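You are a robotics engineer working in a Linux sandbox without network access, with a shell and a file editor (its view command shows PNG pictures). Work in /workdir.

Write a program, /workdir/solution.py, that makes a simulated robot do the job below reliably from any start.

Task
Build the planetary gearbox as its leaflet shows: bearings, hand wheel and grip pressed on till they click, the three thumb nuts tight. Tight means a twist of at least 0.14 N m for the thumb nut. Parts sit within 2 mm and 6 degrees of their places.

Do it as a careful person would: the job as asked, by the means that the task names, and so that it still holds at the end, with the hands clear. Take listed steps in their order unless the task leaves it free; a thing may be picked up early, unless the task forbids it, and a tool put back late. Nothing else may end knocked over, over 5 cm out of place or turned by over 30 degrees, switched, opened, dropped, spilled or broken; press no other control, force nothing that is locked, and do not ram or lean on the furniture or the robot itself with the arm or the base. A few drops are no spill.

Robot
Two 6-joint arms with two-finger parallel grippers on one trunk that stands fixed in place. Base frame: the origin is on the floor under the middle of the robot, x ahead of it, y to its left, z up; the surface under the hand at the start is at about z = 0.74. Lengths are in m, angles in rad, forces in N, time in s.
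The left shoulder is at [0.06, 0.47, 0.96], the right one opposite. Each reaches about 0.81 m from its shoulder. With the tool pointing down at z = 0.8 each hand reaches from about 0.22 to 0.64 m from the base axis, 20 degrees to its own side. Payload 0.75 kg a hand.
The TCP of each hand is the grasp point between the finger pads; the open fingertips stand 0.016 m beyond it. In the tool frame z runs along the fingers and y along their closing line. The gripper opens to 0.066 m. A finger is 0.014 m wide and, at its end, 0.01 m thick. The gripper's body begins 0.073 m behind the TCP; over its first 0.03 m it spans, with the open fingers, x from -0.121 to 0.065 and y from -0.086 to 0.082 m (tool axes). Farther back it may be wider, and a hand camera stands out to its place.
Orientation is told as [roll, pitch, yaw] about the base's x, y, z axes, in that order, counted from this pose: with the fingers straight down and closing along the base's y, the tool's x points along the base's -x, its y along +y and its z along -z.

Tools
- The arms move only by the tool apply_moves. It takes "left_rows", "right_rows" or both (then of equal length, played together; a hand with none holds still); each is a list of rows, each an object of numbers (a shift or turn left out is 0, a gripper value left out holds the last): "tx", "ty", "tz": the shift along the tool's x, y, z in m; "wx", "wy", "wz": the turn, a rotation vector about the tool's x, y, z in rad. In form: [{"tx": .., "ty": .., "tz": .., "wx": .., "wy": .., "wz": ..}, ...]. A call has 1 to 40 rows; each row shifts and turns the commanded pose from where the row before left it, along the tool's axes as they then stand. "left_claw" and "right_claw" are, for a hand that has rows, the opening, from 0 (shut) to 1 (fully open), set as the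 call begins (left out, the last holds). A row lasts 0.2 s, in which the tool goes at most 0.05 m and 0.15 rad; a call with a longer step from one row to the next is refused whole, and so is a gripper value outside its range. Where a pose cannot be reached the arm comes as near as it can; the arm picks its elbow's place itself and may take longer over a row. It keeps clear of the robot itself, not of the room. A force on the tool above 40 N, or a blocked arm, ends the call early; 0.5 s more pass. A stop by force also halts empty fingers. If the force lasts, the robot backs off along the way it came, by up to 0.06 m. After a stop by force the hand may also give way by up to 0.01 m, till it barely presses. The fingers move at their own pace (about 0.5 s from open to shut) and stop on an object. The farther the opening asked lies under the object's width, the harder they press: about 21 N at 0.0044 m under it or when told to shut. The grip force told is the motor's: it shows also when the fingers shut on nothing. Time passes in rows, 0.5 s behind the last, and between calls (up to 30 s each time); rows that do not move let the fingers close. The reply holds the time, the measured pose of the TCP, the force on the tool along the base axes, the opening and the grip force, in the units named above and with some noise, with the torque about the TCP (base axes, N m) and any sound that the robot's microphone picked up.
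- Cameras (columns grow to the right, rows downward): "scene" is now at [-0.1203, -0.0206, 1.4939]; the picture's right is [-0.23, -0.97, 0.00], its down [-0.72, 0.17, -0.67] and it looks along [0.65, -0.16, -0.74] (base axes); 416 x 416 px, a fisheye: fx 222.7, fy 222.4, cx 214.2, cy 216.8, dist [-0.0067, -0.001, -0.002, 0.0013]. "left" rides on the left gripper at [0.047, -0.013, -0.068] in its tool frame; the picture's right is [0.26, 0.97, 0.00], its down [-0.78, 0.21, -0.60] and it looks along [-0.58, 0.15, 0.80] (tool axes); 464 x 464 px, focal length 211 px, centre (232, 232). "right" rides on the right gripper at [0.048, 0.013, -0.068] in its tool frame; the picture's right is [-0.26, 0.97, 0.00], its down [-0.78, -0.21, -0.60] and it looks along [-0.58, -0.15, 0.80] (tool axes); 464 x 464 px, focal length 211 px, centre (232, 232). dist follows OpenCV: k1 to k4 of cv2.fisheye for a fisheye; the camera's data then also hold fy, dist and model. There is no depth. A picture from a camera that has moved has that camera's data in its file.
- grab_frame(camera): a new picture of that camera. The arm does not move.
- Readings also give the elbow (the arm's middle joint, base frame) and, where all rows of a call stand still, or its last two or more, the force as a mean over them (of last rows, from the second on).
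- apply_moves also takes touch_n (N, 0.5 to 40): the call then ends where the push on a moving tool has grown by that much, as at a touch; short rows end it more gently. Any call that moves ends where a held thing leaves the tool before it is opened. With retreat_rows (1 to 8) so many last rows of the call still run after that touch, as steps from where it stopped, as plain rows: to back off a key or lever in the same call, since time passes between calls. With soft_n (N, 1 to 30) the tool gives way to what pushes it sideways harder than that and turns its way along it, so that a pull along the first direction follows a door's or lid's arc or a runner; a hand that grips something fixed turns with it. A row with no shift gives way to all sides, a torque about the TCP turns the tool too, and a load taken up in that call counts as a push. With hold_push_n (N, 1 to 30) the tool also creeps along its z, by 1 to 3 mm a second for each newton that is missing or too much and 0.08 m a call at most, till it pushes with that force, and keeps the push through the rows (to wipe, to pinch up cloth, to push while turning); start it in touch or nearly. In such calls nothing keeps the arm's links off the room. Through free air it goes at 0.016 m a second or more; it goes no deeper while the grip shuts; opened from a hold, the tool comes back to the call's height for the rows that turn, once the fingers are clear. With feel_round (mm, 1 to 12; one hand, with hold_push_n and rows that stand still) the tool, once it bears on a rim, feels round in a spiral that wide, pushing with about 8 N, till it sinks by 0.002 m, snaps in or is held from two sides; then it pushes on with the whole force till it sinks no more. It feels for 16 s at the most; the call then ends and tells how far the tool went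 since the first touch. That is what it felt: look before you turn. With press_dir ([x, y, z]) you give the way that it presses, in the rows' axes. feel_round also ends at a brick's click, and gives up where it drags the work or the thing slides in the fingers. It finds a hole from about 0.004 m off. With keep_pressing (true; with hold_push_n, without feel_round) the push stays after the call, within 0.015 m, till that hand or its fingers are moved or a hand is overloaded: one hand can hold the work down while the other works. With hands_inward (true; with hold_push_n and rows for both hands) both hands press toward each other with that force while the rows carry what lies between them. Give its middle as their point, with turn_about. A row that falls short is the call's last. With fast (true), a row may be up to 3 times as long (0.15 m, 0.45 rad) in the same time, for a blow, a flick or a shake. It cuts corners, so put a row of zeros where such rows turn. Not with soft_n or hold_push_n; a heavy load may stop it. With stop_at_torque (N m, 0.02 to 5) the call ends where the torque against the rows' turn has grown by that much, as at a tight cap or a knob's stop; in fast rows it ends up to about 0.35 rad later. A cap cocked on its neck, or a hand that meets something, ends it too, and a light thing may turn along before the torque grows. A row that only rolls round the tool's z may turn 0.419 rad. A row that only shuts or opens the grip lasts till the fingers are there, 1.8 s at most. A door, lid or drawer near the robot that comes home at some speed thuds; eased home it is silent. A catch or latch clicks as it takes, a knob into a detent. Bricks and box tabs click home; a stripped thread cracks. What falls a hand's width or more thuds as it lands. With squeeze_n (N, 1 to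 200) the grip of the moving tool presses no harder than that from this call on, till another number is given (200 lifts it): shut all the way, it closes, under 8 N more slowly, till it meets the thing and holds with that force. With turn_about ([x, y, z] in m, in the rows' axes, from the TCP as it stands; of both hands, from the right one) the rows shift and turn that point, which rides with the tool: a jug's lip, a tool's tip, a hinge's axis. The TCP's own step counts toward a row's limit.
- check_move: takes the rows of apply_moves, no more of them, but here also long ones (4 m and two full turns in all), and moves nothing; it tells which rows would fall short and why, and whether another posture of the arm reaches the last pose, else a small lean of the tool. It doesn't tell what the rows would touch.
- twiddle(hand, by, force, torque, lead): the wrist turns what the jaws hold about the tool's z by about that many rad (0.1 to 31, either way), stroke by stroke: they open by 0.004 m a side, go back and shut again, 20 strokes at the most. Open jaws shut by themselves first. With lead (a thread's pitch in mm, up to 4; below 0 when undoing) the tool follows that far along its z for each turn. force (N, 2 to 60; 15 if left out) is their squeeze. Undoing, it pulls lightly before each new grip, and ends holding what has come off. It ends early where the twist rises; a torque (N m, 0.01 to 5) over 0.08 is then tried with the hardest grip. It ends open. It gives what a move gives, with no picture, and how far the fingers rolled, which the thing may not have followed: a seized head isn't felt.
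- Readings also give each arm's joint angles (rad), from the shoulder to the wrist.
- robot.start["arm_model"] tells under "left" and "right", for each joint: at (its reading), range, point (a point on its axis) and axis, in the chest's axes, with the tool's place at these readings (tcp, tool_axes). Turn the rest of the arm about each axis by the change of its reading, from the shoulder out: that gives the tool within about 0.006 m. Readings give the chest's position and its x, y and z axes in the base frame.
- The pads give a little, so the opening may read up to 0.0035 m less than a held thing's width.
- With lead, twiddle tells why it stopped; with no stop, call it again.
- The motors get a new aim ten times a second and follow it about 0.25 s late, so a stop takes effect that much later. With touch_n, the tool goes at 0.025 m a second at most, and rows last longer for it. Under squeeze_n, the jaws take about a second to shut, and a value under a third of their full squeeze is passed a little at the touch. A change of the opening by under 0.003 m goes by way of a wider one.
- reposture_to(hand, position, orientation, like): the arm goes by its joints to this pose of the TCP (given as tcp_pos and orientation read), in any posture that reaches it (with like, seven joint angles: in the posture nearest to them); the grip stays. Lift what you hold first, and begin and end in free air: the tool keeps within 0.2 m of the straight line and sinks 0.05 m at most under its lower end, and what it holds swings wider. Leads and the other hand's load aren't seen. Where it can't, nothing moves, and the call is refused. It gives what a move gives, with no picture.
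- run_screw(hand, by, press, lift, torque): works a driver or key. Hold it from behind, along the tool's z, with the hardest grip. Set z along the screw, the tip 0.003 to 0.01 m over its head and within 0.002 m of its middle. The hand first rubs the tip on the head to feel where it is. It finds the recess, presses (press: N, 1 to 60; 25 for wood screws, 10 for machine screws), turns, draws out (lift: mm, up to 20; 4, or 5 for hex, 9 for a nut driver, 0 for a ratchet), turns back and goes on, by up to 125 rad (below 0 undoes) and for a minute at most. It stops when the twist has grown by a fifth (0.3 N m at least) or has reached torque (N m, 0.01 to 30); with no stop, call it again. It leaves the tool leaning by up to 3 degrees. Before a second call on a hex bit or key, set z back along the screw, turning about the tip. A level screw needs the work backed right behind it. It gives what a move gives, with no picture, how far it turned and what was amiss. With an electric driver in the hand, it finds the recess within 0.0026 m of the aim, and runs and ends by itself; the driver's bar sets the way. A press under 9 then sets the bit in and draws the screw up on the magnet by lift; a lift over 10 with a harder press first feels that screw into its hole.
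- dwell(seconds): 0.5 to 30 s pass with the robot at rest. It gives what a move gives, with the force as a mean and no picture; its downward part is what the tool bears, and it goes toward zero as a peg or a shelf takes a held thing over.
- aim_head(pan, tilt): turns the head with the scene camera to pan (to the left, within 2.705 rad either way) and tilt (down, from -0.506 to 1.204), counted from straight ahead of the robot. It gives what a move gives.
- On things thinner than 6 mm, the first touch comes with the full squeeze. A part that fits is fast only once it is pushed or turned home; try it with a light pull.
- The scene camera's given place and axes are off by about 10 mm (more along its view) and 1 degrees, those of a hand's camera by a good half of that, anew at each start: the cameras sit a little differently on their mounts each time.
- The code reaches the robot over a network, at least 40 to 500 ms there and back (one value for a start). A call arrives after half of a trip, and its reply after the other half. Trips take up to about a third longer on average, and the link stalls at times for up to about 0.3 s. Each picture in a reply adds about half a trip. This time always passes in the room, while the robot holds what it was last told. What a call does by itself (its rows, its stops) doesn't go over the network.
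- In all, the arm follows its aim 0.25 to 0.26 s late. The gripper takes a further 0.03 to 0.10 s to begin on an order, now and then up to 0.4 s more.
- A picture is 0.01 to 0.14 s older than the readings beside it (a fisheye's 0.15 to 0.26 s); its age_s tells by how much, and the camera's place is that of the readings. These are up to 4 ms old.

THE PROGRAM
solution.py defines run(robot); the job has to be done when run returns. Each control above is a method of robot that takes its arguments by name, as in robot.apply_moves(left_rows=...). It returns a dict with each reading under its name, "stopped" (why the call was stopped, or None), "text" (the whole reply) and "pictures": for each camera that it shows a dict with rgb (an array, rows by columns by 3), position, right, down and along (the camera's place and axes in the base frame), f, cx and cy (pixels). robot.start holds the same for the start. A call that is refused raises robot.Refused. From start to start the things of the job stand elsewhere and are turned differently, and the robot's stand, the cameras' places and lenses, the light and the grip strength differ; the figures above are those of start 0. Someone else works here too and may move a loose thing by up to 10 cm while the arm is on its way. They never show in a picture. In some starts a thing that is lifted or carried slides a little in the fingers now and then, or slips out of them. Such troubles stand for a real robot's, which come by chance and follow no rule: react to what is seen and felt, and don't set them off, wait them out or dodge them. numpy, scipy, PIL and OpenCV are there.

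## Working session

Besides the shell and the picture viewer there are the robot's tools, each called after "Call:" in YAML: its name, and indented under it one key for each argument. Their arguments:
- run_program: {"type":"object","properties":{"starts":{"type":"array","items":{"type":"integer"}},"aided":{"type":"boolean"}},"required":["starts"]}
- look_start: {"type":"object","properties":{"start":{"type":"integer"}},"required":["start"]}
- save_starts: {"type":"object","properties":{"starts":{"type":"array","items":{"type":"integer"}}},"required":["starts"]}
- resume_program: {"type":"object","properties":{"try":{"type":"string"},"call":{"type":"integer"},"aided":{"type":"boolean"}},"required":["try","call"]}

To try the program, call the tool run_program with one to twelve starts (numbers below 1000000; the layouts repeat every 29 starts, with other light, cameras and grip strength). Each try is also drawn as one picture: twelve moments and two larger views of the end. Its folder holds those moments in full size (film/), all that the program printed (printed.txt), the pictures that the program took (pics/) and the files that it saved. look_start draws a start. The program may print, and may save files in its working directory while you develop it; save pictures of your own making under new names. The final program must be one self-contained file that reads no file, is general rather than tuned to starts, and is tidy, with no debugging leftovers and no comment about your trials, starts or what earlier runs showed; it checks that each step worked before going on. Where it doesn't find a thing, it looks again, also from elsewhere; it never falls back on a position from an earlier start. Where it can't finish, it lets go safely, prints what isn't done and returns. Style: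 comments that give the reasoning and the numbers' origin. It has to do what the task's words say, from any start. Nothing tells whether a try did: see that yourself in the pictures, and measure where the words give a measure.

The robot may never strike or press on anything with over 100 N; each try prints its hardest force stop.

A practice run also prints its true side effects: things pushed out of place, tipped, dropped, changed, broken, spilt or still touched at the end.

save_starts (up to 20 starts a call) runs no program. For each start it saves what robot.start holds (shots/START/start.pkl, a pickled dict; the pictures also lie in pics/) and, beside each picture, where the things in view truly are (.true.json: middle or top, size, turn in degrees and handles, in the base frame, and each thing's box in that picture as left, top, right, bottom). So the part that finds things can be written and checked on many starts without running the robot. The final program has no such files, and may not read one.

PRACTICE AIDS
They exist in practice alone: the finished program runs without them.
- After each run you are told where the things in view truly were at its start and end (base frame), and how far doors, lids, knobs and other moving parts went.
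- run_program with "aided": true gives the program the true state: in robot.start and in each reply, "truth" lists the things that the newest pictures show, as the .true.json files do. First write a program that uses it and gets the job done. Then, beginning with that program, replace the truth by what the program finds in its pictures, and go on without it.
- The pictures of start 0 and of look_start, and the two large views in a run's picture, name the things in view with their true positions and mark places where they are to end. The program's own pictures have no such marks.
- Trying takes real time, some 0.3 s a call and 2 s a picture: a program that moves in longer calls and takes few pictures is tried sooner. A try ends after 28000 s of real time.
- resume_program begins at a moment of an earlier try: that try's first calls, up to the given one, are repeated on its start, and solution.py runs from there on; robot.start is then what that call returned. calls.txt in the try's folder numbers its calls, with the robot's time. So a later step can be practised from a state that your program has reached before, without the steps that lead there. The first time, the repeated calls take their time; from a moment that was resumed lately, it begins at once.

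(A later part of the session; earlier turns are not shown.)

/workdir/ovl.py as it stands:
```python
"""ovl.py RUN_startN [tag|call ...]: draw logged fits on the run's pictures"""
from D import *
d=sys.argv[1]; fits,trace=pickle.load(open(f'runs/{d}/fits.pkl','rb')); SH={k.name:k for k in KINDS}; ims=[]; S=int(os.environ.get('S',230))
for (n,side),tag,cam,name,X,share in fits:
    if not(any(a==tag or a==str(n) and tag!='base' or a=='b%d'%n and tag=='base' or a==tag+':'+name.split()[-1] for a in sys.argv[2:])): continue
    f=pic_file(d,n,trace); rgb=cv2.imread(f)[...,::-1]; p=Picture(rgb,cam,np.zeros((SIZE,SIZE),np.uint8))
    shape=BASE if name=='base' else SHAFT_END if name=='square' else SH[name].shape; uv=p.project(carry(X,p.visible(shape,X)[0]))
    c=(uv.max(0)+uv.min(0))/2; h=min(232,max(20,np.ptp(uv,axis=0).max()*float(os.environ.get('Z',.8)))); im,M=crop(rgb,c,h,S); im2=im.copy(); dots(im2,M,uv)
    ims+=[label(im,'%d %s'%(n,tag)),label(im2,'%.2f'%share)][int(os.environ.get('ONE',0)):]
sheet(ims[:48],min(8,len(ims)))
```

```bash
cd /workdir && cat src/f_plan.py src/g_find.py
```

```text
# ---------------------------------------------------------------- what lies where, and how the hands get at it

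PAD = np.array([3.0, 0, 10]) * MM  # the middle of the patch with which the fingertips hold a thing
AXIS_PAD = np.array([0.0, 0, 10]) * MM  # a nut is held on the wrist's axis instead
SLACK = 14 * MM  # how much wider than a part the fingers open
MAT_SIZE = np.array([0.32, 0.70])
YAWS = np.arange(36) * np.pi / 18
PITCHES = np.arange(-11, 18) * 0.05  # farther either way, the gripper's body would come down on the table
BODY = np.array([(x, y, -73) for x in np.linspace(-121, 65, 13) for y in np.linspace(-86, 82, 12)]) * MM
FINGER = np.array([(x, y, 16 - back) for back in (0, 5, 11, 18, 26, 36, 48, 62)  # as seen, and at least 14 by 10
                   for x in np.linspace(min(-7, -0.7 - 0.361 * back), 9.3 + 0.167 * back, 4)
                   for y in np.linspace(0, max(10, 0.52 * back), 3)]) * MM


def finger_points(opening, tips=False):
    points = (FINGER[:12] if tips else FINGER) + [0, opening / 2, 0]
    return np.vstack([points, points * [1, -1, 1]])


def lowest(kind, X):
    """The height of a part's lowest point."""
    x, y, low, high, radius, _ = np.array(kind.shape.solids).T
    return min((carry(X, np.c_[x, y, z])[:, 2] - radius * np.sin(tilt(X))).min() for z in (low, high))


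def upright(X):
    return tilt(X) < 0.09


def lying(X):
    return 1 < tilt(X) < 2.4


def level(X, height):
    return shift(*X[:2, 3], height) @ turn(2, heading(X[:, 0]))


def lean(X):
    """How far a tool is from pointing straight down."""
    return np.pi - tilt(X)


def needed_pitch(arm, point):
    """The least pitch with which an arm can work at a point."""
    yaw = heading(point - arm.shoulder)
    return next((pitch for pitch in PITCHES[11:] if arm.works(hand_pose(point, yaw, pitch))), np.inf)


def span(kind, in_hand):
    """How wide a part is between the fingers."""
    slant = min(1.0, abs(in_hand[1, 2]))
    return kind.width * np.sqrt(1 - slant ** 2) + min(kind.height, 0.025) * slant


def cells(points):
    return tuple(np.clip(np.round((points[..., :2] - GROUND[0, 0]) / CELL), 0, np.array(GROUND.shape[:2]) - 1)
                 .astype(int).T)


class Bench:
    """The mat, the gearbox as far as it is built, and the loose parts."""

    def __init__(self):
        self.mat = self.region = self.base = None
        self.gearbox, self.fitted, self.loose = base_shape(), [], []
        self.mirages = []  # what looked like a part from afar, and did not from nearby
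        self.clutter = np.ones(GROUND.shape[:2], bool)  # where the ground is not known to be bare: pegs, above all
        self.spurned = []  # tool poses that have failed

    def lay_out(self, mat):
        """Parts may lie on the mat or beside it: between the table's edges, the wall and the leaflet."""
        x, y, _ = carry(inv(mat), np.dstack([GROUND, np.zeros(GROUND.shape[:2])])).transpose(2, 0, 1)
        self.mat, self.region = mat, (x > -0.2) & (x < 0.245) & (y > -0.58) & (y < 0.5)

    def add(self, seat):
        """Bearings and the carrier have no play on the base, so their edges help to follow it."""
        self.fitted.append(seat)
        self.gearbox.join(seat.kind.shape, seat.pose, edges=seat.kind in (BEARING, CARRIER))

    def place(self, seat):
        return self.base @ seat.pose

    def inside(self, points):
        """How far within the mat's outline points are."""
        return (MAT_SIZE / 2 - np.abs(carry(inv(self.mat), points)[..., :2])).min(-1)

    def floor(self, points, margin=0.0):
        return np.where(self.inside(points) > -margin, MAT, TABLE)

    def settle(self, kind, X):
        """The pose lowered onto the ground: a level part on what is under its middle, another under its low side."""
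        point = X[:3, 3] + kind.radius * X[2, 2] * np.r_[X[:2, 2], 0] / max(np.sin(tilt(X)), 0.1)
        return raised(X, self.floor(point) + kind.perch * upright(X) - lowest(kind, X))

    def grounded(self, kind, X, picture):
        """A fitted pose, with its distance from the camera put right: a blurred outline that is a third of a pixel
        off makes a small part seem 2 mm farther, while the arm knows the ground's height to about 1.5 mm."""
        middle = carry(X, UP * min(kind.height, 0.016) / 2)
        height = middle[2] + (self.settle(kind, X) - X)[2, 3]
        astride = self.outward(kind, middle) is not None and not upright(X)
        return slid(X, picture.camera[:3, 3], middle, UP, height, 0.6 * (kind.radius < 0.015) * (not astride))

    def discard(self, part):
        self.loose.remove(part)
        self.mirages.append(part)

    def outward(self, kind, point):
        """The way off the mat, if a part there may be astride its edge."""
        local = carry(inv(self.mat), np.r_[point[:2], 0])[:2]
        over = np.abs(local) - MAT_SIZE / 2
        if -8 * MM < over.max() < kind.radius + 6 * MM:
            return heading(self.mat[:2, over.argmax()] * np.sign(local[over.argmax()]))
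        return None

    def attitudes(self, kind, point, coarse=False):
        """The poses in which a part may rest about a point: level, leaning off the mat's edge, or fallen over."""
        leans, outward = [(0.0, 0.0)], self.outward(kind, point)
        if outward is not None:  # the mat is 8 mm thick, and the part rests on it with at least its radius
            steepest = 0.9 if kind is NUT else min(0.9, 0.009 / kind.radius)
            leans += [(steepest * share, outward) for share in ((0.8,) if coarse else (0.3, 0.5, 0.7, 0.85, 1))]
        for fall in kind.falls:
            leans += [(fall, yaw) for yaw in (YAWS[:1] if fall == HEAD else YAWS[::4 if coarse else 1])]
        spins = {CARRIER: YAWS[:24] / 2, WHEEL: YAWS[:1 if coarse else 36]}.get(kind, [0])
        centre = UP * min(kind.height, 0.016) / 2
        return [self.settle(kind, shift(*point[:2]) @ turn(2, yaw) @ turn(1, slope) @ turn(2, spin) @ shift(*-centre))
                for slope, yaw in leans for spin in spins]

    def things(self, point, reach, but=None):
        """The shapes and poses of what surely stands within reach of a point."""
        sure = [part for part in self.loose if part is not but and part.score > 0.7]
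        return [(shape, X) for shape, X, size in [(self.gearbox, self.base, 0.075)]
                + [(part.kind.shape, part.pose, max(part.kind.radius, part.kind.height)) for part in sure]
                if np.hypot(*(X[:2, 3] - point[:2])) < reach + size]

    def room(self, X, opening, but=None):
        """The hand's clearance. The body is far from the TCP, where errors are larger, and keeps 4 mm more."""
        fingers, body = carry(X, finger_points(opening)), carry(X, BODY)
        room = min(0.02, (body[:, 2] - self.floor(body)).min() - 4 * MM)
        for points, reach, spare in ((fingers, 0.07, 0), (body[body[:, 2] < MAT + 0.12], 0.18, 4 * MM)):
            for shape, Y in self.things(X[:3, 3], reach, but) if len(points) else ():
                room = min(room, shape.distance(carry(inv(Y), points)).min() - spare)
        return room

    def trespass(self, X):
        """How far the gripper's body reaches toward what borders on the table. Counted from the mat's middle, a wall
        stands 0.6 m to the left, and the leaflet leans back from about 0.23 m behind; 0.03 m are kept from both."""
        x, y, z = carry(inv(self.mat) @ X, BODY).T
        return np.maximum(np.where(np.abs(y) < 0.36, x - 0.2 - 0.33 * z, -1), 3 * (y - 0.57)).max()

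    def cost(self, arm, X, opening, but=None):
        """How awkward a pose is, in rad of pitch; infinite if it will not do."""
        if not arm.works(X):
            return np.inf
        room, q = self.room(X, opening, but), arm.inverse(X)
        if room < -1.5 * MM:  # the points on the fingers overstate them by more than that
            return np.inf
        failed = sum(np.linalg.norm(gap(X, Y) / ([0.4] * 3 + [0.02] * 3)) < 1 for Y in self.spurned)
        return (0.5 * lean(X) + 60 * max(0, 6 * MM - room) + 0.05 * abs(q[5]) + 0.1 * abs(q[3])
                + 0.45 * max(0, 1 - q[2]) + 20 * max(0, self.trespass(X)) + 0.5 * failed)

    def grasps(self, arm, part, pitch, cramped):
        """The (cost, tool pose, opening) of each way to take a part at that pitch, the best first. The pads go to
        the handle, or as near as keeps the fingertips off the ground and above the part's foot. Where it is cramped,
        the fingers open less, and may take the part askew or off their middle."""
        found, kind = [], part.kind
        pad = AXIS_PAD if kind is NUT else PAD
        for point, yaw, askew in handles(part):
            for aside in (0, -4 * MM, 4 * MM)[:3 if cramped else 1]:
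                X = hand_pose(point, yaw, pitch) @ shift(*-pad) @ shift(x=aside)
                if askew > (0.6 if cramped else 0.2) or not arm.reaches(X):
                    continue
                opening = min(FULL_OPENING, span(kind, inv(X) @ part.pose) + SLACK / (1 + cramped))
                tips = carry(X, finger_points(opening, tips=True))
                ground = np.maximum(self.floor(tips, 2 * MM * (not cramped)), part.pose[2, 3] * upright(part.pose))
                X = raised(X, max(0.0, (ground + 1.5 * MM - tips[:, 2]).max()))
                depth = point[2] - carry(X, finger_points(0, tips=True))[:, 2].min() - 2 * MM * lying(part.pose)
                if depth > -1 * MM:
                    found.append((self.cost(arm, X, opening, part) + 100 * max(0, 2.5 * MM - depth) + 2 * askew
                                  + 50 * abs(aside) + self.clutter[cells(tips)].mean() * (kind is not SUN), X, opening))
        return sorted((grasp for grasp in found if grasp[0] < np.inf), key=lambda grasp: grasp[0])

    def placing(self, arm, seat, in_hand):
        """The cost and the tool pose of the best way to bring a part that is held so to its seat."""
        kind = seat.kind
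        poses = [self.place(seat) @ turn(2, spin) @ inv(in_hand)
                 for spin in (np.arange(0, 6.28, kind.period) if kind.period else YAWS)]
        if lean(poses[0]) > seat.steepest:
            return np.inf, None
        return min(((self.cost(arm, raised(X, seat.release), kind.width + SLACK) + 2 * lean(X) * (kind is NUT), X)
                    for X in poses), key=lambda placing: placing[0])

    def spots(self, kind, arm):
        """Bare places on the mat, each with the pitch that an arm needs there; the handiest first."""
        free = cv2.distanceTransform((~self.clutter).view(np.uint8), cv2.DIST_L2, 3)[::10, ::10].ravel() * CELL
        points = np.c_[GROUND[::10, ::10].reshape(-1, 2), np.full(len(free), MAT)]
        free = np.minimum(free, self.inside(points))
        for shape, X in self.things(self.mat[:3, 3], 1):
            free = np.minimum(free, shape.distance(carry(inv(X), points + UP * 5 * MM)) - 8 * MM)
        free -= kind.radius
        far = np.linalg.norm((points - arm.shoulder)[:, :2], axis=1)
        cost = 10 * np.maximum(0, far - 0.57) + 10 * np.maximum(0, 0.03 - free) + 0.5 * np.abs(far - 0.5)
        return [(cost[k], points[k]) for k in np.argsort(cost) if free[k] > 8 * MM]

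    def setting(self, arm, kind, in_hand, spots):
        """The cost and the tool pose of the best way to set a held part down on one of the spots."""
        cost, pitch = righting(kind, in_hand)
        best, tried = (np.inf, None), 0
        for spot_cost, spot in spots:
            if tried > 8 or cost + spot_cost > best[0]:
                break
            poses = []
            for yaw in YAWS[::3]:
                X = hand_pose(spot, yaw, pitch)
                X = shift(*(spot - carry(X @ in_hand, UP * min(kind.height, 0.016) / 2))[:2]) @ X
                tips = carry(X, finger_points(0, tips=True))[:, 2].min()
                poses.append(raised(X, MAT - min(lowest(kind, X @ in_hand), tips)))
            costs = [self.cost(arm, X, span(kind, in_hand) + SLACK) + cost + spot_cost for X in poses]
            tried += min(costs) < np.inf
            if min(costs) < best[0]:
                best = min(costs), poses[np.argmin(costs)]
        return best


def righting(kind, in_hand):
    """The hand's pitch at which a held part is best set down, and what is still amiss with it then. It rights
    itself from 0.3 rad; one that cannot be brought so far in one go is laid on its side."""
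    tilts = np.array([tilt(hand_pose(UP, 0, pitch) @ in_hand) for pitch in PITCHES])
    if kind in (SPACER, BEARING):  # either end will do
        tilts = np.minimum(tilts, np.pi - tilts)
    costs = np.where(tilts < 0.35, 3 * tilts, 2 + 3 * np.abs(tilts - SIDE)) + 0.5 * np.abs(PITCHES)
    return costs.min(), PITCHES[costs.argmin()]


def handles(part):
    """The points at which the fingers may take a part, each with the hand's yaw and how far that is askew."""
    kind, X = part.kind, part.pose
    if kind is RING:  # by the rim, teeth and all
        frames = [X @ turn(2, yaw) @ shift(y=side * 0.0612) for yaw in YAWS[::2] for side in (-1, 1)]
        return [(carry(frame, UP * kind.level), heading(frame[:, 0]), 0) for frame in frames]
    if kind is CARRIER:  # by an arm, between hub and eye
        frames = [X @ turn(2, k * kind.period) @ shift(x=0.022) for k in range(3)]
        return [(carry(frame, UP * kind.level), heading(frame[:, 0]) + flip + askew, abs(askew))
                for frame in frames for flip in (0, np.pi) for askew in (0, -0.18, 0.18, -0.4, 0.4)]
    slants = np.abs(np.sin(tilt(X)) * np.sin(YAWS))  # across the axis, or else by the ends
    return [(carry(X, UP * kind.level), heading(X[:, 2]) + yaw, min(slant, np.sqrt(1 - slant ** 2)))
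            for yaw, slant in zip(YAWS, slants)]


def gripped(part, X):
    """A part's pose in a tool at X once the pads have drawn it into their middle and set it square."""
    in_hand, kind = inv(X) @ part.pose, part.kind
    handle = min((carry(inv(X), point) for point, *_ in handles(part)), key=lambda point: np.linalg.norm(point - PAD))
    axis = in_hand[:3, 2]
    lines = [axis, handle - carry(in_hand, UP * kind.level)] if kind is CARRIER else [axis]
    square = [line * ([1, 0, 1] if abs(axis[1]) < 0.7 else [0, 1, 0]) for line in lines]
    spin = Rotation.align_vectors(square, lines, [1, 1000][:len(lines)])[0].as_rotvec()
    return righted(kind, nudge(shift(*handle * [1, 0, 1]), np.r_[spin, 0, 0, 0]) @ shift(*-handle) @ in_hand)


def righted(kind, in_hand):
    """A spacer or a bearing is the same either way up: count it from the end that points along the fingers."""
    if kind in (SPACER, BEARING) and in_hand[2, 2] > 0:
        return in_hand @ shift(z=kind.height) @ turn(0, np.pi)
    return in_hand


# ---------------------------------------------------------------- finding the mat and the parts

TABLE_TINT = np.array([0.09, -0.06, 0.12])  # the grey table beside the tan mat, as tint() tells them


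def find_mat(shots, base):
    """The rectangle that holds the most of the colour that lies round the base."""
    out = np.linalg.norm(GROUND - base[:2, 3], axis=2)
    votes, views = np.zeros(out.shape), np.full(out.shape, 0.1)
    for group in shots:  # each camera has its own colour cast
        maps = (overhead(arm.picture(*shot), MAT) for arm, *shot in group)
        maps = [(logs[..., 0] - logs[..., 2], seen) for logs, seen in maps]
        tan = np.median(np.concatenate([warm[seen & (out > 0.085) & (out < 0.105)] for warm, seen in maps]))
        for warm, seen in maps:
            votes += seen * np.clip(1 + 2 * (warm - tan) / (TABLE_TINT[2] - TABLE_TINT[1]), -1, 1)
            views += seen
    found, offsets = [], np.dstack(np.mgrid[-70:71, -130:131]) * 2 * CELL
    for yaw in np.arange(-0.2, 0.2, 0.006):
        inside = (np.abs(offsets @ turn(2, yaw)[:2, :2]) < MAT_SIZE / 2).all(2)
        score = correlate((votes / views)[::2, ::2], inside / inside.sum())
        found.append((score.max(), yaw, GROUND[::2, ::2][np.unravel_index(score.argmax(), score.shape)]))
    _, yaw, middle = max(found, key=lambda rectangle: rectangle[0])
    return shift(*middle, MAT) @ turn(2, yaw)


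class Survey:
    """A picture laid on the plane of the parts' middles and sorted by colour."""

    HEIGHT = MAT + 6 * MM

    def __init__(self, picture, bench):
        self.eye, self.bench = picture.camera[:3, 3], bench
        logs, seen = overhead(picture, self.HEIGHT)
        below = self.onto(np.dstack([GROUND, np.full(seen.shape, self.HEIGHT)]), MAT)
        self.inside = bench.inside(np.dstack([below, np.zeros(seen.shape)]))
        self.seen = seen & bench.region & ~self.paint(bench.gearbox, bench.base, 4 * MM)
        ground = self.seen & (self.inside > -0.03)
        tints = tint(logs)
        plain = tints - (self.inside < 0)[..., None] * TABLE_TINT
        usual = np.median(plain[ground][::5], axis=0) if ground.any() else np.zeros(3)
        # The light falls unevenly, so brightness counts from the middle value within 45 mm.
        coarse = np.where(self.seen, plain[..., 0] - usual[0], 0)[::4, ::4]
        local = cv2.medianBlur(np.clip(128 + 100 * coarse, 78, 178).astype(np.uint8), 15) / 100 - 1.28
        light = plain[..., 0] - usual[0] - cv2.resize(local, seen.shape[::-1])
        _, red, blue = (tints - usual).transpose(2, 0, 1)
        on_mat = self.inside > 3 * MM
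        grey = (np.abs(red + 0.06) < 0.12) & (np.abs(blue - 0.11) < 0.12) & (blue - red > 0.11 * on_mat)
        seal = ((red > 0.17) & (blue > -0.1)).astype(np.uint8)
        # Each limit lies about midway between the part's colour and the nearest other, as the pictures show them.
        masks = {
            "gold": (blue < -0.3) | (blue < -0.1) & (light > 0.35),
            "red": (red > 0.45) & (blue > -0.15),
            "seal": cv2.dilate(cv2.morphologyEx(seal, cv2.MORPH_CLOSE, np.ones((9, 9))), np.ones((3, 3))) > 0,
            "teal": (red < -0.35) & (blue < -0.55 * red),
            "blue": (red < -0.12) & (blue > 0.28) & (blue > -0.55 * red),
            "black": (light < np.where(on_mat, np.where(grey, -0.2, -0.6), -0.35)) & (blue > -0.1) & (red < 0.25) & (red > -0.25),
            "white": grey & ((light > 0.2) | on_mat & (light > -0.15))}
        self.masks = {colour: mask & self.seen for colour, mask in masks.items()}

    def onto(self, points, height):
        """Where the rays to these points meet a level plane."""
        return self.eye[:2] + (points - self.eye)[..., :2] * (height - self.eye[2]) / (points - self.eye)[..., 2:]

    def paint(self, shape, X, margin=0.0, corner=(0, 0), size=GROUND.shape[:2]):
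        """The cells that a shape at X covers, in a window of the plane."""
        def fill(circles, value):
            cells = (self.onto(carry(X, circles), self.HEIGHT) - GROUND[0, 0]) / CELL - corner
            cv2.fillConvexPoly(mask, cv2.convexHull(np.round(8 * cells[:, ::-1]).astype(np.int32)), value, shift=3)

        mask, circle = np.zeros(size, np.uint8), np.c_[polar(1, YAWS[::2]), np.zeros(18)]
        for x, y, low, high, radius, bore in shape.solids:
            fill(np.vstack([circle * (radius + margin - CELL / 2) + [x, y, z] for z in (low, high)]), 1)
            if shape is RING.shape:  # only the ring's bore is wide enough to show the ground
                fill(circle * bore + [x, y, (low + high) / 2], 0)
        return mask > 0

    def match(self, kind, X, reach):
        """Slide a part's silhouette by up to that many cells: its colour should fill it and end at it. Returns the
        best agreement (1 at most), the pose there, and the share of the silhouette that the picture shows."""
        half = int((kind.radius + 0.8 * kind.height) / CELL) + 6
        middle = np.round((self.onto(X[:3, 3], self.HEIGHT) - GROUND[0, 0]) / CELL).astype(int)
        body = self.paint(kind.shape, X, corner=middle - half, size=(2 * half + 1,) * 2)
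        out = cv2.distanceTransform((~body).view(np.uint8), cv2.DIST_L2, 3)
        band = (out > 1.5) & (out < 5.5)
        window = np.float32([[1, 0, half + reach - middle[1]], [0, 1, half + reach - middle[0]]])
        colour, seen = (cv2.warpAffine(mask.view(np.uint8), window, (2 * (half + reach) + 1,) * 2, flags=0)
                        for mask in (self.masks[kind.colour], self.seen))
        kernel = body / (body.sum() + 1) - 1.5 * band / (band.sum() + 1)
        score = cv2.matchTemplate(np.where(seen, colour, 0.3).astype(np.float32), kernel.astype(np.float32), cv2.TM_CCORR)
        i, j = np.unravel_index(score.argmax(), score.shape)
        shown = (seen[i:i + len(body), j:j + len(body)] * body).sum() / (body.sum() + 1)
        return score[i, j], shift((i - reach) * CELL, (j - reach) * CELL) @ X, shown

    def patches(self, kind):
        """The middles of the few patches of a kind's colour that are most nearly of its size."""
        cells = int((kind.radius + 0.016) / (2 * CELL))
        out = np.hypot(*np.mgrid[-cells:cells + 1, -cells:cells + 1]) * 2 * CELL - kind.radius
        disc, band = out < 0, (out > 6 * MM) & (out < 15 * MM)
        mask = cv2.blur(self.masks[kind.colour].astype(np.float32), (3, 3))[::2, ::2]
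        score = correlate(mask, disc / disc.sum() - 1.5 * band / band.sum())
        for _ in range(kind.count + 3):
            point = GROUND[::2, ::2][np.unravel_index(score.argmax(), score.shape)]
            if score.max() < (0.1 if kind.radius > 0.04 else 0.25):  # ring and carrier fill a third of their disc
                break
            score[np.square(GROUND[::2, ::2] - point).sum(2) < (kind.radius + 8 * MM) ** 2] = 0
            yield point

    def parts(self, kinds):
        """The parts that the picture seems to show."""
        found = []
        for kind in kinds:
            for point in self.patches(kind):
                tries = [self.match(kind, X, 4 + int(kind.radius / 0.005))
                         for X in self.bench.attitudes(kind, point, coarse=True)]
                score, X, _ = max(tries, key=lambda guess: guess[0] - 0.05 * (tilt(guess[1]) > 1))
                score, X, _ = self.match(kind, self.bench.settle(kind, X), 3)
                found.append(Part(kind, X, score, np.linalg.norm(X[:3, 3] - self.eye)))
        return found


def note(picture, bench):
    """Bring the loose parts and the bare ground up to date with a picture; the nearer picture counts."""
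    survey, fitted = Survey(picture, bench), [seat.kind for seat in bench.fitted]
    parts = survey.parts([kind for kind in KINDS if fitted.count(kind) < kind.count])
    for part in bench.loose:
        score, X, shown = survey.match(part.kind, part.pose, 8)
        distance = np.linalg.norm(X[:3, 3] - survey.eye)
        if shown > 0.9 and (distance < part.distance + 0.02 or score < 0.1 and distance < 0.3):
            part = Part(part.kind, X, score, distance)
        parts.append(part)
    bench.loose = []
    for part in sorted(parts, key=lambda part: -part.score):
        taken = bench.loose + [mirage for mirage in bench.mirages if mirage.kind is part.kind and part.score < 0.8]
        wanted = part.score > 0.25 and sum(other.kind is part.kind for other in bench.loose) < part.kind.count + 3
        if wanted and not any(part.overlaps(other) or other.overlaps(part) for other in taken):
            bench.loose.append(part)
    near = survey.seen & (np.square(GROUND - survey.eye[:2]).sum(2) < 0.22 ** 2)
    clutter = cv2.morphologyEx(np.any(list(survey.masks.values()), 0).view(np.uint8), cv2.MORPH_OPEN, np.ones((2, 2)))
    for part in bench.loose:
        if part.score > 0.7:
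            clutter[survey.paint(part.kind.shape, part.pose, 3 * MM)] = 0
    bench.clutter[near] = clutter[near]


def locate(picture, part, bench):
    """Fit a part that lies within 6 mm of where it was thought to be, however it rests."""
    kind, others = part.kind, bench.things(part.middle, 0.06, part)
    poses, fits = bench.attitudes(kind, part.middle), []
    for low, high in ((-1, 0.01), (0.01, 1), (1, 3), (3, 4)):  # level, leaning, on its side, on its head
        group = [X for X in poses if low < tilt(X) <= high]
        for X in picture.search(kind.shape, group, lattice(6 * MM, 1 * MM, LEVEL), 3, others) if group else ():
            sway = 0.08 if high == 1 else 0.01
            trust = weights(sway, sway, 0.1, 3 * MM, 3 * MM, 2 * MM + kind.perch)
            fits.append(picture.fit(kind.shape, bench.settle(kind, X), trust, (4, 3, 2, 2), others))
    # Parts mostly stand level, so a picture has to speak clearly for anything else.
    return max(fits, key=lambda fit: fit.support * (1 - 0.1 * (tilt(fit.pose) > 0.09) - 0.1 * (tilt(fit.pose) > 2.6)))
```

```bash
cd /workdir && cat src/e_calib.py harness.py solution.py ed.py dev.py
```

```text
# ---------------------------------------------------------------- the table from above

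CELL = 1.5 * MM
GROUND = np.dstack(np.mgrid[0.2:0.76:CELL, -0.52:0.68:CELL])  # as much of the table as the arms reach
LEVEL, STILL = np.eye(3)[:2], np.zeros((1, 3))


def overhead(picture, height):
    """The picture's log colours as they fall on a level plane, and which cells it shows from within 0.42 m."""
    points = np.dstack([GROUND, np.full(GROUND.shape[:2], height)])
    uv = picture.project(points)
    seen = picture.clear(uv) & (np.square(points - picture.camera[:3, 3]).sum(2) < 0.42 ** 2)
    return np.log(sample(picture.smooth, uv) + 4), seen


def tint(logs):
    """Brightness, red over green and blue over green."""
    return logs @ np.array([[1 / 3, 1, 0], [1 / 3, -1, -1], [1 / 3, 0, 1]], np.float32)


def correlate(image, kernel):
    return cv2.filter2D(image.astype(np.float32), -1, kernel.astype(np.float32), borderType=cv2.BORDER_CONSTANT)


def spot_base(picture):
    """How much the picture shows a dark, even disc of the base's size on a warmer ground, and where."""
    logs, seen = (image[::3, ::3] for image in overhead(picture, MAT + 0.012))
    out = np.hypot(*np.mgrid[-23:24, -23:24]) * 3 * CELL
    disc, around = out < 0.06, (out > 0.085) & (out < 0.103)
    light, red, blue = tint(logs).transpose(2, 0, 1)
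    cold = 2 * (blue - red) - light

    def mean(image, kernel):
        return correlate(image * seen, kernel) / (correlate(seen, kernel) + 1)

    spread = np.sqrt(np.abs(mean(cold ** 2, disc) - mean(cold, disc) ** 2))
    shown = np.minimum(correlate(seen, disc) / disc.sum(), correlate(seen, around) / around.sum())
    score = (mean(cold, disc) - mean(cold, around) - spread) * (shown > 0.5) * shown
    return score.max(), GROUND[::3, ::3][np.unravel_index(score.argmax(), score.shape)]


# ---------------------------------------------------------------- calibration

def root(information, floor):
    """The matrix that scales a pose's error to unit size, given its information and a floor under its spread."""
    spread = np.linalg.inv(information + weights(1, 1, 1, 0.1, 0.1, 0.1)) + np.diag(np.square(floor))
    return np.linalg.cholesky(np.linalg.inv(spread)).T


def calibrate(arms, fingers, sightings, base):
    """Fit both arms' joint offsets, sag and camera mounts, and the base's place, to all sightings.

    fingers: for each arm, the camera's pose that a Fit of its fingers began from, and that Fit.
    sightings: (arm, joint readings, the camera's pose then assumed, the Fit of the base)."""
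    mounts = [inv(fit.pose) @ mount for mount, fit in fingers]
    finger_scales = [root(fit.information, [0.004] * 3 + [0.4 * MM, 0.04 * MM, 0.4 * MM]) for _, fit in fingers]
    scales = [root(fit.information, [0.003] * 3 + [0.4 * MM] * 3) for *_, fit in sightings]
    spread = np.r_[np.tile([0.04] * 6 + [0.02] * 2 + [0.03] * 3 + [0.01] * 3, 2), 1, 1, 1]

    def apply(x):
        for arm, mount, part in zip(arms, mounts, x[:28].reshape(2, 14)):
            arm.offsets, arm.sag, arm.mount = part[:6], part[6:8], nudge(np.eye(4), part[8:]) @ mount
        return nudge(base, [0, 0, x[28], x[29], x[30], 0])

    def misses(x):
        place = apply(x)
        parts = [scale @ gap(mount @ inv(arm.mount), fit.pose)
                 for arm, (mount, fit), scale in zip(arms, fingers, finger_scales)]
        parts += [scale @ gap(camera @ inv(arm.actual(q) @ arm.mount) @ place, fit.pose)
                  for (arm, q, camera, fit), scale in zip(sightings, scales)]
        return np.r_[np.concatenate(parts), x / spread]

    result = least_squares(misses, np.zeros(31), x_scale=0.01, loss="soft_l1", f_scale=2, ftol=1e-2)
    return apply(result.x), np.sqrt(np.square(result.fun[12:-31].reshape(-1, 6)).mean(1))


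def sight_base(picture, X):
    """Fit the base, which an uncalibrated camera may see 0.2 rad and a tenth of its distance from X.

    Its rim is sought first, as a step from dark to bright, and then the turn of its posts."""
    grey = np.log(cv2.GaussianBlur(picture.smooth.mean(2), (0, 0), 1.5) + 10)
    slope = [cv2.Scharr(grey, -1, *order) / 32 * (picture.covered == 0) for order in ((1, 0), (0, 1))]
    outline, seen, angle = Shape(), inv(picture.camera) @ X, np.arange(72) * np.pi / 36
    facing = polar(1, angle) @ inv(seen)[:2, 3] > 0.075  # there the outline is the rim's foot, elsewhere its top
    outline.add(np.c_[polar(75, angle), np.where(facing, 1, 12)], np.c_[polar(1, angle + np.pi / 2), 0 * angle], BRIGHT)
    rim = outline.marks
    normals = picture.trace(X, rim[:, 0], rim[:, 1])[1]
    aims = np.arange(-0.22, 0.22, 0.011)
    turns = np.array([turn(0, a) @ turn(1, b) for a in aims for b in aims])
    tries = np.vstack([turns @ shift(*(k * seen[:3, 3])) @ seen for k in np.arange(-3, 4) * 0.035])
    uv = pixels(rim[:, 0] @ tries[:, :3, :3].transpose(0, 2, 1) + tries[:, None, :3, 3])
    score = np.clip(sample(slope[0], uv) * normals[:, 0] + sample(slope[1], uv) * normals[:, 1], -0.02, 0.06).sum(1)
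    X = shift(*(picture.camera @ tries[score.argmax()] - X)[:3, 3]) @ X
    trust = weights(0.06, 0.06, 0.1, 0.02, 0.02, 0.02)
    X = picture.fit(outline, X, trust, (12, 8, 6, 4, 3)).pose
    spun = [X @ turn(2, spin) for spin in np.arange(-12, 12) * np.pi / 36]
    return max((picture.fit(BASE, Y, trust, (8, 6, 4, 3, 2, 2)) for Y in picture.search(BASE, spun, STILL, 3)),
               key=lambda fit: fit.share)


def measure_arms(arms, shots, fingers, base):
    """Calibrate on pictures of the base: (arm, rgb, joint readings, opening). Returns the base's pose, or None
    if the pictures do not agree on one."""
    fits = [sight_base(arm.picture(*shot), base) for arm, *shot in shots]
    yaw = np.angle(sum(fit.share ** 4 * np.exp(3j * heading(fit.pose[:, 0])) for fit in fits)) / 3
    base = shift(*base[:3, 3]) @ turn(2, yaw)
    for fit in fits:  # the base looks the same after a third of a turn
        off = wrap(heading(fit.pose[:, 0]) - yaw)
        fit.pose = fit.pose @ turn(2, wrap(off, 2 * np.pi / 3) - off)
        fit.share *= abs(wrap(off, 2 * np.pi / 3)) < 0.25
    for again in (True, True, False):
        used = [(arm, q, arm.actual(q) @ arm.mount, fit) for (arm, _, q, _), fit in zip(shots, fits) if fit.share > 0.6]
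        if len(used) < len(shots) / 2:
            return None
        base, misses = calibrate(arms, fingers, used, base)
        if again:
            trust = weights(0.015, 0.015, 0.015, 0.005, 0.005, 0.005)
            fits = [arm.picture(*shot).fit(BASE, base, trust, (5, 4, 3, 2, 2)) for arm, *shot in shots]
    agree = [sighting[0] for sighting, miss in zip(used, misses) if miss < 3.5]
    return base if min(agree.count(arm) for arm in arms) >= 5 else None
"""Development wrapper: runs src/*.py with a log (out.txt) and the fits drawn later by ovl.py (fits.pkl)."""
import os
os.environ['OMP_NUM_THREADS']='1'; os.environ['OPENBLAS_NUM_THREADS']='1'
from dev import *
import dev,sys,resource
cv2.setNumThreads(1)
TK={'sun gear':SUN,'planet gear':PLANET,'ball bearing':BEARING,'ring gear':RING,'spacer':SPACER,'three-armed carrier':CARRIER,'thumb nut':NUT,'hand wheel':WHEEL,'crank grip':GRIP}
mm=lambda v:(np.asarray(v)*1e3).round(1)
class S: n=0; t=0; truth=None; fits=[]; job=None; pic=None; depth=0; trace=[]; tn=0; limit=1e9; cam=None; ctx={}; wall=time.time()
def log(*a): print('%4d %6.1f'%(S.n,S.t),' '*S.depth,*a)
_call=Link.call
def call(s,name,**k):
    r=_call(s,name,**k); S.n+=1; S.t=r.get('time',S.t)
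    if r.get('truth'): S.truth=r['truth']; S.tn=S.n
    S.trace.append((name,{a:b for a,b in k.items() if 'rows' not in a},{a:b for a,b in r.items() if a not in('pictures','arm_model','text')}))
    if name=='grab_frame': S.pic=(S.n,k['camera'])
    extra=[l for l in r['text'].split('\n') if not l.startswith(('left_','right_','time','chest','head ','stops so','left joints','right joints','stopped in'))]
    if name!='grab_frame' and (r['stopped'] or extra): log('!',(r['stopped'] or '').replace('; the commanded pose is now the measured one','').replace('stopped in ','')[:90],str(extra)[:200])
    return r
Link.call=call
def true(kind,p):
    if not S.truth or S.tn!=S.n: return ''
    t=min([t for t in S.truth if TK.get(t['name']) is kind],key=lambda t:np.linalg.norm(np.array(t['centre'])-p),default=None)
    if t is None or np.linalg.norm(np.subtract(t['centre'],p))>.06: return 'T(-)'
    b=[u for u in S.truth if u['name']=='gearbox base']
    rel=np.subtract(t['centre'],b[0]['centre']) if b else [9,9,9]; r=np.hypot(*rel[:2])*1e3
    return 'T(%d,%d %sf%.0f y%d t%d)'%(*mm(t['centre'][:2]),'r%.0f '%r if r<90 else '',(t['centre'][2]-t['size'][2]/2-MAT)*1e3,t['yaw'],t['tilt'])
def keep(tag,picture,name,fit): S.fits.append((S.pic,tag,picture.camera,name,fit.pose,fit.share))
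_look=Arm.look
def look(a):
    p=_look(a); j=S.job; b=j.bench
    S.ctx[S.n]=dict(side=a.side,camera=p.camera,mount=a.mount,tool=a.tool,width=a.width,base=b.base,mat=b.mat,held=j.held and (j.held.kind.name,j.held.pose),fitted=[(q.kind.name,q.pose) for q in b.fitted],loose=[(q.kind.name,q.pose,q.score) for q in b.loose]); return p
Arm.look=look
def wrapm(name,after=None,before=None,owner=None):
    owner=owner or Job; f=getattr(owner,name)
    def g(*a,**k):
        if before: log(name,before(*a,**k)); S.depth+=1
        c=time.process_time()
        try: r=f(*a,**k)
        finally:
            if before: S.depth-=1
        if after:
            m=after(r,*a,**k); c=time.process_time()-c
            if m is not None: log(name,'>',m,'cpu%.1f'%c if c>3 else '')
        return r
    setattr(owner,name,g)
deg=lambda x:round(float(np.degrees(x)),1)
def a_held(f,j,p,first=False): keep('held',p,j.held.kind.name,f); X=j.arm.tool@j.held.pose; return '%s t%.1f f%.1f sh%.2f %s%s'%(mm(j.held.pose[:3,3]),deg(tilt(X)),(X[2,3]-MAT)*1e3,f.share,'w%.1f '%(j.arm.width*1e3)*first,true(j.held.kind,X[:3,3]))
def a_base(f,j,p):
    keep('base',p,'base',f); d=gap(j.bench.base,getattr(S,'B',j.bench.base)); S.B=j.bench.base
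    return '%s %.1f sh%.2f'%(mm(d[3:]),deg(d[2]),f.share) if f.share<.55 or np.linalg.norm(d[3:])>.003 or abs(d[2])>.03 else None
def a_loose(f,j,p,part): keep('loose',p,part.kind.name,f); return '%s t%.0f sh%.2f'%(mm(part.pose[:3,3]),deg(tilt(f.pose)),f.share)
def a_locate(f,p,part,b): keep('locate',p,part.kind.name,f); return '%s t%.0f sh%.2f sc%.2f %s'%(mm(f.pose[:3,3]),deg(tilt(f.pose)),f.share,part.score,true(part.kind,part.middle))
def a_sight(f,j,p,seat): keep('sight',p,seat.kind.name,f); return '%s t%.1f y%.0f sh%.2f %s'%(mm((f.pose-j.bench.place(seat))[:3,3]),deg(tilt(f.pose)),deg(heading(f.pose[:,0])),f.share,true(seat.kind,f.pose[:3,3]))
wrapm('see_held',a_held); wrapm('see_base',a_base); wrapm('see_loose',a_loose); wrapm('locate',a_locate,owner=dev); wrapm('sight',a_sight)
def b_build(j,s):
    dump()
    if S.t>S.limit: raise GiveUp('time limit')
    return '=========== %s  cpu %.0f rss %d wall %.0f'%(s.kind.name,time.process_time(),resource.getrusage(0).ru_maxrss//1024,time.time()-S.wall)
wrapm('build',None,b_build)
wrapm('plan',lambda r,j,p,s:'%s lean%.2f z%.1f'%(r[0].side,lean(r[1]),(r[1][2,3]-MAT)*1e3))
wrapm('line_up',lambda r,j,s,X:'%s lean%.2f q2 %.2f'%(mm(j.offset(s)),lean(r),j.arm.joints[2]))
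wrapm('passes',lambda r,j,s,h,p:'%s gate%.0f %s'%(r,h*1e3,mm(j.offset(s))))
for m in('set_down','recover','search'): wrapm(m,None,lambda *a:'')
wrapm('tamp',lambda r,j,s,p,f:'%d N felt %.1f'%(f,r*1e3))
wrapm('take_bearings',lambda r,j:'base %s %.0f, %d loose: %s'%(mm(j.bench.base[:2,3]),deg(heading(j.bench.base[:,0])),len(j.bench.loose),' '.join('%s:%s'%(k.name[:4],','.join('%d'%min(99,p.score*100) for p in j.bench.loose if p.kind is k)) for k in KINDS)))
def probe(j,tag):
    a=j.arm; T=a.link.reply[a.side+'_ft_torque'][2]; Fz=a.link.reply[a.side+'_ft_force'][2]; a.look()
    log(tag,'z%.1f'%((a.tool[2,3]-MAT)*1e3),'q5 %.2f'%a.joints[5],'w%.1f'%(a.width*1e3),'Tz',T,'Fz',Fz,true(NUT,a.tool[:3,3]),[(*mm(t['centre'][:2]).astype(int).tolist(),t['yaw']) for t in S.truth or [] if t['name']=='gearbox base'])
Job.probe=probe
_init=Job.__init__
def init(j,robot): S.job=j; _init(j,robot)
Job.__init__=init
def dump(): pickle.dump((S.fits,S.trace),open('fits.pkl','wb')); pickle.dump(S.ctx,open('ctx.pkl','wb'))
def main(robot,seats=None):
    sys.stdout=open('out.txt','w',buffering=1)
    if seats: dev.leaflet=seats
    try: dev.run(robot)
    except Exception: print(traceback.format_exc()[-1500:])
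    log('end cpu %.0f wall %.0f'%(time.process_time(),time.time()-S.wall)); dump(); sys.stdout=sys.__stdout__
import sys; sys.path.insert(0,'/workdir')
from harness import *
N=int(os.getcwd().split('start')[-1])
full=leaflet
VAR={19:['stop','light','twid'],17:['stop','push','light'],1:['push','twid0','stop'],14:['light','stop2','full']}
def tighten(self,seat,part):
    v=VAR[N].pop(0); log('VARIANT',v)
    point=carry(self.bench.place(seat),UP*3.5*MM); wide=NUT.width+8*MM
    arm,X=self.stance(part,point,lambda pitch:np.array([0,0,16])*MM,wide,0.25)
    X=self.approach(seat,arm,X,22*MM,wide); arm.lower(X[2,3]); self.probe('down lean %.2f'%lean(X))
    back=lambda:arm.roll(-2.85-arm.sense*arm.joints[5]); room=lambda:2.85-arm.sense*arm.joints[5]
    if v.startswith('twid'):
        for k in range(2):
            arm.roll(-1.5-arm.sense*arm.joints[5])
            self.link.call('twiddle',hand=arm.side,by=20,force=15,torque=0.2,**({'lead':1.25} if v=='twid' else {})); arm.restart(); self.probe('twiddle'); arm.grip(wide,2)
    else:
        stops=0
        for k in range(9):
            back(); arm.grip(0,3,squeeze_n=8 if v=='light' else 200)
            if v=='light': r=arm.roll(room())
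            if v=='full': r=arm.roll(room(),0.3,stop_at_torque=0.3)
            if v=='stop': r=arm.roll(room(),0.4,stop_at_torque=0.15)
            if v=='stop2': r=arm.roll(room(),0.15,stop_at_torque=0.1)
            if v=='push': r=arm.roll(room(),0.25,stop_at_torque=0.2,hold_push_n=6,press_dir=[0,0,1])
            T=r[arm.side+'_ft_torque'][2]; self.probe('stroke %d'%k)
            if r['stopped'] or abs(T)>.13:
                stops+=1
                if room()>.6:
                    out=[]
                    for i in range(6):
                        q=arm.joints[5]; r=arm.roll(0.03); out.append((round(float(arm.sense*(arm.joints[5]-q)),3),r[arm.side+'_ft_torque'][2]))
                        if abs(out[-1][1])>.35: break
                    log('steps',out); self.probe('stepped')
            arm.grip(wide,2,squeeze_n=200)
            if stops>=2: break
    arm.grip(NUT.width+SLACK,2); arm.rise(0.05); arm.sync(); self.probe('done')
    return True
Job.tighten=tighten
def short():
    L=full()
    if N in VAR: return [s for s in L if s.kind is NUT]
    S.limit=800; return L
def run(robot): main(robot,short)
def sub(f,a,b):
    s=open(f).read(); assert s.count(a)==1,(f,a,s.count(a)); open(f,'w').write(s.replace(a,b))
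def between(f,a,b,new):
    s=open(f).read(); i=s.index(a); j=s.index(b,i); open(f,'w').write(s[:i]+new+s[j:])
A,B,C,D,E,F,G,H=['/workdir/src/'+x for x in('a_geom.py','b_arm.py','c_vision.py','d_shapes.py','e_calib.py','f_plan.py','g_find.py','h_job.py')]
import glob,pickle,os,time,traceback
exec(''.join(open(f).read() for f in sorted(glob.glob('/workdir/src/*.py'))))
np.set_printoptions(precision=2,suppress=True,linewidth=220)
```

```bash
cd /workdir && cat lg.py tt.py; for n in 14 19 17; do echo "== $n"; grep -A16 "VARIANT light" runs/021_start$n/out.txt | cut -c1-150; done; grep -h "sight" runs/021_start{14,19,17,1}/out.txt | cut -c1-130; du -sh runs; df -h /workdir | tail -1
```

```text
"""compact view of a run's log: lg.py RUN_startN [from-to]"""
import sys,re
a,b=(map(int,sys.argv[2].split('-')) if len(sys.argv)>2 else (0,1e9))
full=len(sys.argv)>3
for l in open(f'runs/{sys.argv[1]}/out.txt'):
    l=l.rstrip(); m=re.match(r'\s*(\d+)\s+([\d.]+)\s+(.*)',l)
    if not m: print(l[:150]); continue
    n=int(m[1]); t=m[3]
    if not a<=n<=b: continue
    sh=re.search(r'sh([\d.]+)',t); sh=float(sh[1]) if sh else 1
    tt=re.search(r' t(\d+)\)',t); tt=int(tt[1]) if tt else 0
    if not full:
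        if t.startswith(('see_loose','see_base','locate')) and sh>.5: continue
        if t.startswith('see_held') and sh>.55 and tt<6 : continue
        if t.startswith('take_b'): t=t[:150]
    t=t.replace('=========== ','= ').replace('the force on the tool passed its limit','FORCE').replace("it sank and bears again, or is held from two sides ['the ",'sank ').replace(' tool went since the first touch','').replace(' > ',' ')
    t=re.sub(r'  cpu.*','  t%d'%float(m[2]),t); t=re.sub(r' +',' ',t)
    print(n,t[:150])
import pickle,sys,numpy as np
np.set_printoptions(precision=3,suppress=True,linewidth=220)
fits,tr=pickle.load(open(f'runs/{sys.argv[1]}/fits.pkl','rb')); side=sys.argv[2]
for a in sys.argv[3:]:
    lo,hi=(list(map(int,a.split('-')))*2)[:2]
    for n in range(lo,hi+1):
        name,k,r=tr[n-1]
        if name=='grab_frame': continue
        q=r.get(side+'_joint angles')
        print(n,name[:8],r.get('time'),{a:b for a,b in k.items() if a not in('position','orientation','like','press_dir')},np.array(r[side+'_tcp_pos'])*1e3,np.array(r[side+'_orientation']),'F',r[side+'_ft_force'],'T',r[side+'_ft_torque'],'w',r[side+'_grip_width'],np.array(q)[[0,1,3,4,5,6]] if q else '',(r['stopped'] or '')[:30])
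== 14
 123  202.1   VARIANT light
 132  215.9   down lean 0.00 z72.6 q5 0.03 w32.8 Tz 0.06 Fz 4.0 T(473,155 r38 f60 y-148 t0) [(435, 155, -90.0)]
 136  224.1   stroke 0 z68.2 q5 -2.83 w24.2 Tz 0.08 Fz -0.1 T(473,155 r38 f59 y-111 t0) [(435, 155, -90.0)]
 141  235.1   stroke 1 z67.3 q5 -2.84 w23.6 Tz 0.09 Fz 0.8 T(473,155 r38 f58 y-69 t0) [(435, 155, -90.0)]
 146  245.9   stroke 2 z65.8 q5 -2.84 w23.5 Tz 0.06 Fz 0.1 T(473,156 r38 f57 y-39 t0) [(435, 155, -90.0)]
 151  257.2   stroke 3 z65.5 q5 -2.85 w23.5 Tz 0.09 Fz 0.1 T(473,156 r38 f56 y-9 t0) [(435, 156, -90.0)]
 156  268.2   stroke 4 z65.2 q5 -2.83 w23.7 Tz -0.05 Fz 0.6 T(472,156 r37 f55 y22 t0) [(435, 156, -90.0)]
 161  279.1   stroke 5 z64.3 q5 -2.84 w24.2 Tz 0.05 Fz 0.0 T(472,156 r37 f54 y67 t0) [(435, 156, -90.0)]
 166  289.9   stroke 6 z64.7 q5 -2.83 w24.2 Tz 0.11 Fz 0.2 T(471,158 r38 f54 y59 t0) [(433, 157, -89.0)]
 171  300.5   stroke 7 z63.6 q5 -2.83 w24.3 Tz 0.09 Fz -0.1 T(471,158 r38 f54 y58 t0) [(433, 157, -89.0)]
 176  311.5   stroke 8 z62.8 q5 -2.83 w24.3 Tz 0.11 Fz 0.9 T(471,158 r38 f54 y56 t0) [(433, 157, -89.0)]
 181  316.6   done z112.7 q5 -2.85 w38.4 Tz 0.08 Fz -6.1 T(471,158 r38 f54 y56 t0) [(433, 157, -89.0)]
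 181  316.6  build =========== thumb nut  cpu 31 rss 194 wall 569
 185  326.8   locate > [355.  517.7 749.7] t90 sh0.83 sc0.80 T(362,522 f-3 y5 t90) 
 185  326.8   plan > left lean0.85 z11.0 cpu6.2
 189  342.0   see_loose > [356.6 514.7 753. ] t89 sh0.63 
 192  347.7   see_loose > [356.3 514.8 752.6] t88 sh0.58 
== 19
 201  373.8   VARIANT light
 210  389.9   down lean 0.00 z71.6 q5 0.14 w32.8 Tz 0.05 Fz 5.4 T(418,90 r38 f61 y48 t0) [(438, 58, -87.0)]
 214  399.2   stroke 0 z67.9 q5 -2.83 w24.0 Tz 0.08 Fz 4.2 T(418,90 r38 f59 y84 t0) [(438, 58, -87.0)]
 219  411.6   stroke 1 z66.2 q5 -2.83 w23.7 Tz 0.08 Fz 2.3 T(417,90 r37 f58 y135 t0) [(438, 59, -86.0)]
 224  423.8   stroke 2 z64.1 q5 -2.84 w23.4 Tz 0.08 Fz 0.5 T(417,90 r37 f57 y166 t0) [(438, 59, -86.0)]
 229  436.2   stroke 3 z64.0 q5 -2.83 w23.5 Tz 0.06 Fz -0.6 T(417,91 r38 f56 y-163 t0) [(438, 59, -86.0)]
 234  448.5   stroke 4 z63.3 q5 -2.83 w23.6 Tz 0.01 Fz -0.6 T(417,91 r37 f55 y-131 t0) [(437, 60, -86.0)]
 239  460.5   stroke 5 z62.9 q5 -2.84 w24.0 Tz 0.0 Fz -0.5 T(417,91 r37 f54 y-97 t0) [(437, 60, -86.0)]
 244  472.5   stroke 6 z63.2 q5 -2.84 w24.1 Tz 0.04 Fz 0.8 T(416,91 r37 f54 y-172 t0) [(437, 60, -87.0)]
 249  484.5   stroke 7 z63.3 q5 -2.83 w24.5 Tz 0.08 Fz 0.6 T(416,92 r38 f54 y-177 t0) [(436, 60, -87.0)]
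 254  497.0   stroke 8 z62.8 q5 -2.83 w24.5 Tz 0.03 Fz 0.2 T(416,92 r38 f54 y-177 t0) [(436, 60, -87.0)]
 259  503.4   done z113.7 q5 -2.85 w39.2 Tz -0.04 Fz -7.4 T(416,92 r38 f54 y-177 t0) [(436, 60, -87.0)]
 259  503.4  build =========== thumb nut  cpu 28 rss 194 wall 930
 259  503.4   search 
 323  617.0   locate > [404.9 217.2 749.6] t0 sh0.87 sc0.97 T(403,217 f0 y-52 t0) 
 323  617.0   plan > left lean0.00 z20.2 
 327  624.3   see_loose > [404.9 217.  748.8] t0 sh0.86 
== 17
 283  509.4   VARIANT light
 293  525.3   down lean 0.15 z71.3 q5 -0.30 w33.1 Tz 0.04 Fz 4.5 T(464,6 r37 f61 y100 t0) [(447, 39, 87.0)]
 296  532.1   ! row 7 (left hand): the held thing left the tool []
 297  532.1   stroke 0 z65.4 q5 0.96 w11.3 Tz 0.06 Fz 0.6 T(461,3 r38 f61 y133 t0) [(445, 38, 85.0)]
 303  538.3   steps [(0.017, 0.06), (0.029, 0.05), (0.034, 0.03), (0.028, 0.01), (0.029, 0.06), (0.032, 0.05)]
 304  538.3   stepped z67.5 q5 0.79 w0.0 Tz 0.05 Fz -1.2 T(461,3 r38 f61 y133 t0) [(445, 38, 85.0)]
 309  548.8   stroke 1 z65.2 q5 -2.84 w0.0 Tz -0.01 Fz -1.5 T(461,3 r38 f61 y54 t0) [(445, 37, 85.0)]
 314  561.2   stroke 2 z64.9 q5 -2.84 w0.0 Tz 0.04 Fz 1.7 T(461,2 r38 f60 y178 t0) [(446, 37, 85.0)]
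 319  573.8   stroke 3 z65.2 q5 -2.84 w0.0 Tz 0.03 Fz 0.0 T(461,1 r37 f59 y-36 t0) [(446, 35, 84.0)]
 324  586.3   stroke 4 z64.2 q5 -2.84 w0.3 Tz -0.03 Fz 0.0 T(461,1 r37 f58 y128 t0) [(446, 35, 84.0)]
 329  598.7   stroke 5 z68.7 q5 -2.84 w0.0 Tz -0.01 Fz 0.8 T(461,0 r38 f58 y-67 t0) [(446, 35, 84.0)]
 334  611.0   stroke 6 z65.9 q5 -2.83 w0.1 Tz 0.0 Fz -0.4 T(461,0 r38 f57 y96 t0) [(446, 35, 84.0)]
 339  623.5   stroke 7 z64.4 q5 -2.84 w0.1 Tz -0.02 Fz -2.1 T(460,0 r37 f56 y-92 t0) [(445, 34, 85.0)]
 344  636.0   stroke 8 z62.5 q5 -2.84 w0.0 Tz 0.03 Fz -1.0 T(460,-1 r37 f56 y85 t0) [(445, 33, 85.0)]
 349  641.6   done z117.9 q5 -2.85 w38.8 Tz 0.02 Fz -3.5 T(-) [(445, 33, 84.0)]
 352  651.8  end cpu 39 wall 1228
 123  202.1   sight > [0.5 0.5 7.6] t1.4 y0 sh0.89 T(473,155 r38 f60 y-148 t0) 
 236  414.4   sight > [0.2 0.4 7.4] t2.3 y2 sh0.86 T(414,189 r38 f60 y-27 t0) 
 325  620.7   sight > [ 0.5 -0.3  8. ] t0.9 y1 sh0.92 T(415,126 r38 f61 y-73 t0) 
 105  190.7   sight > [ 0.5 -0.6  7.4] t0.9 y0 sh0.88 T(473,55 r38 f61 y-10 t0) 
 201  373.8   sight > [-0.4  0.2  8.1] t2.2 y3 sh0.89 T(418,90 r38 f61 y48 t0) 
 357  681.2   sight > [ 0.4 -0.3  7.5] t1.5 y3 sh0.86 T(419,27 r37 f60 y-173 t0) 
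 101  173.1   sight > [0.5 0.2 8.4] t1.3 y56 sh0.87 T(469,69 r38 f60 y-139 t0) 
 188  325.0   sight > [-0.3  0.2  7.8] t2.1 y58 sh0.88 T(410,43 r37 f60 y-16 t0) 
 283  509.4   sight > [ 0.5 -0.6  7.4] t1.0 y58 sh0.89 T(464,6 r37 f61 y100 t0) 
 104  153.3   sight > [ 0.2 -0.1  8.3] t2.0 y52 sh0.88 T(371,52 r38 f60 y141 t0) 
 193  318.1   sight > [-0.3  0.4  7.9] t2.7 y53 sh0.90 T(-) 
 268  537.8   sight > [ 0.2 -0.6  7. ] t1.9 y52 sh0.87 T(362,-13 r37 f60 y-28 t0) 
951M	runs
/dev/vda        252G  2.4G   79G   3% /
```

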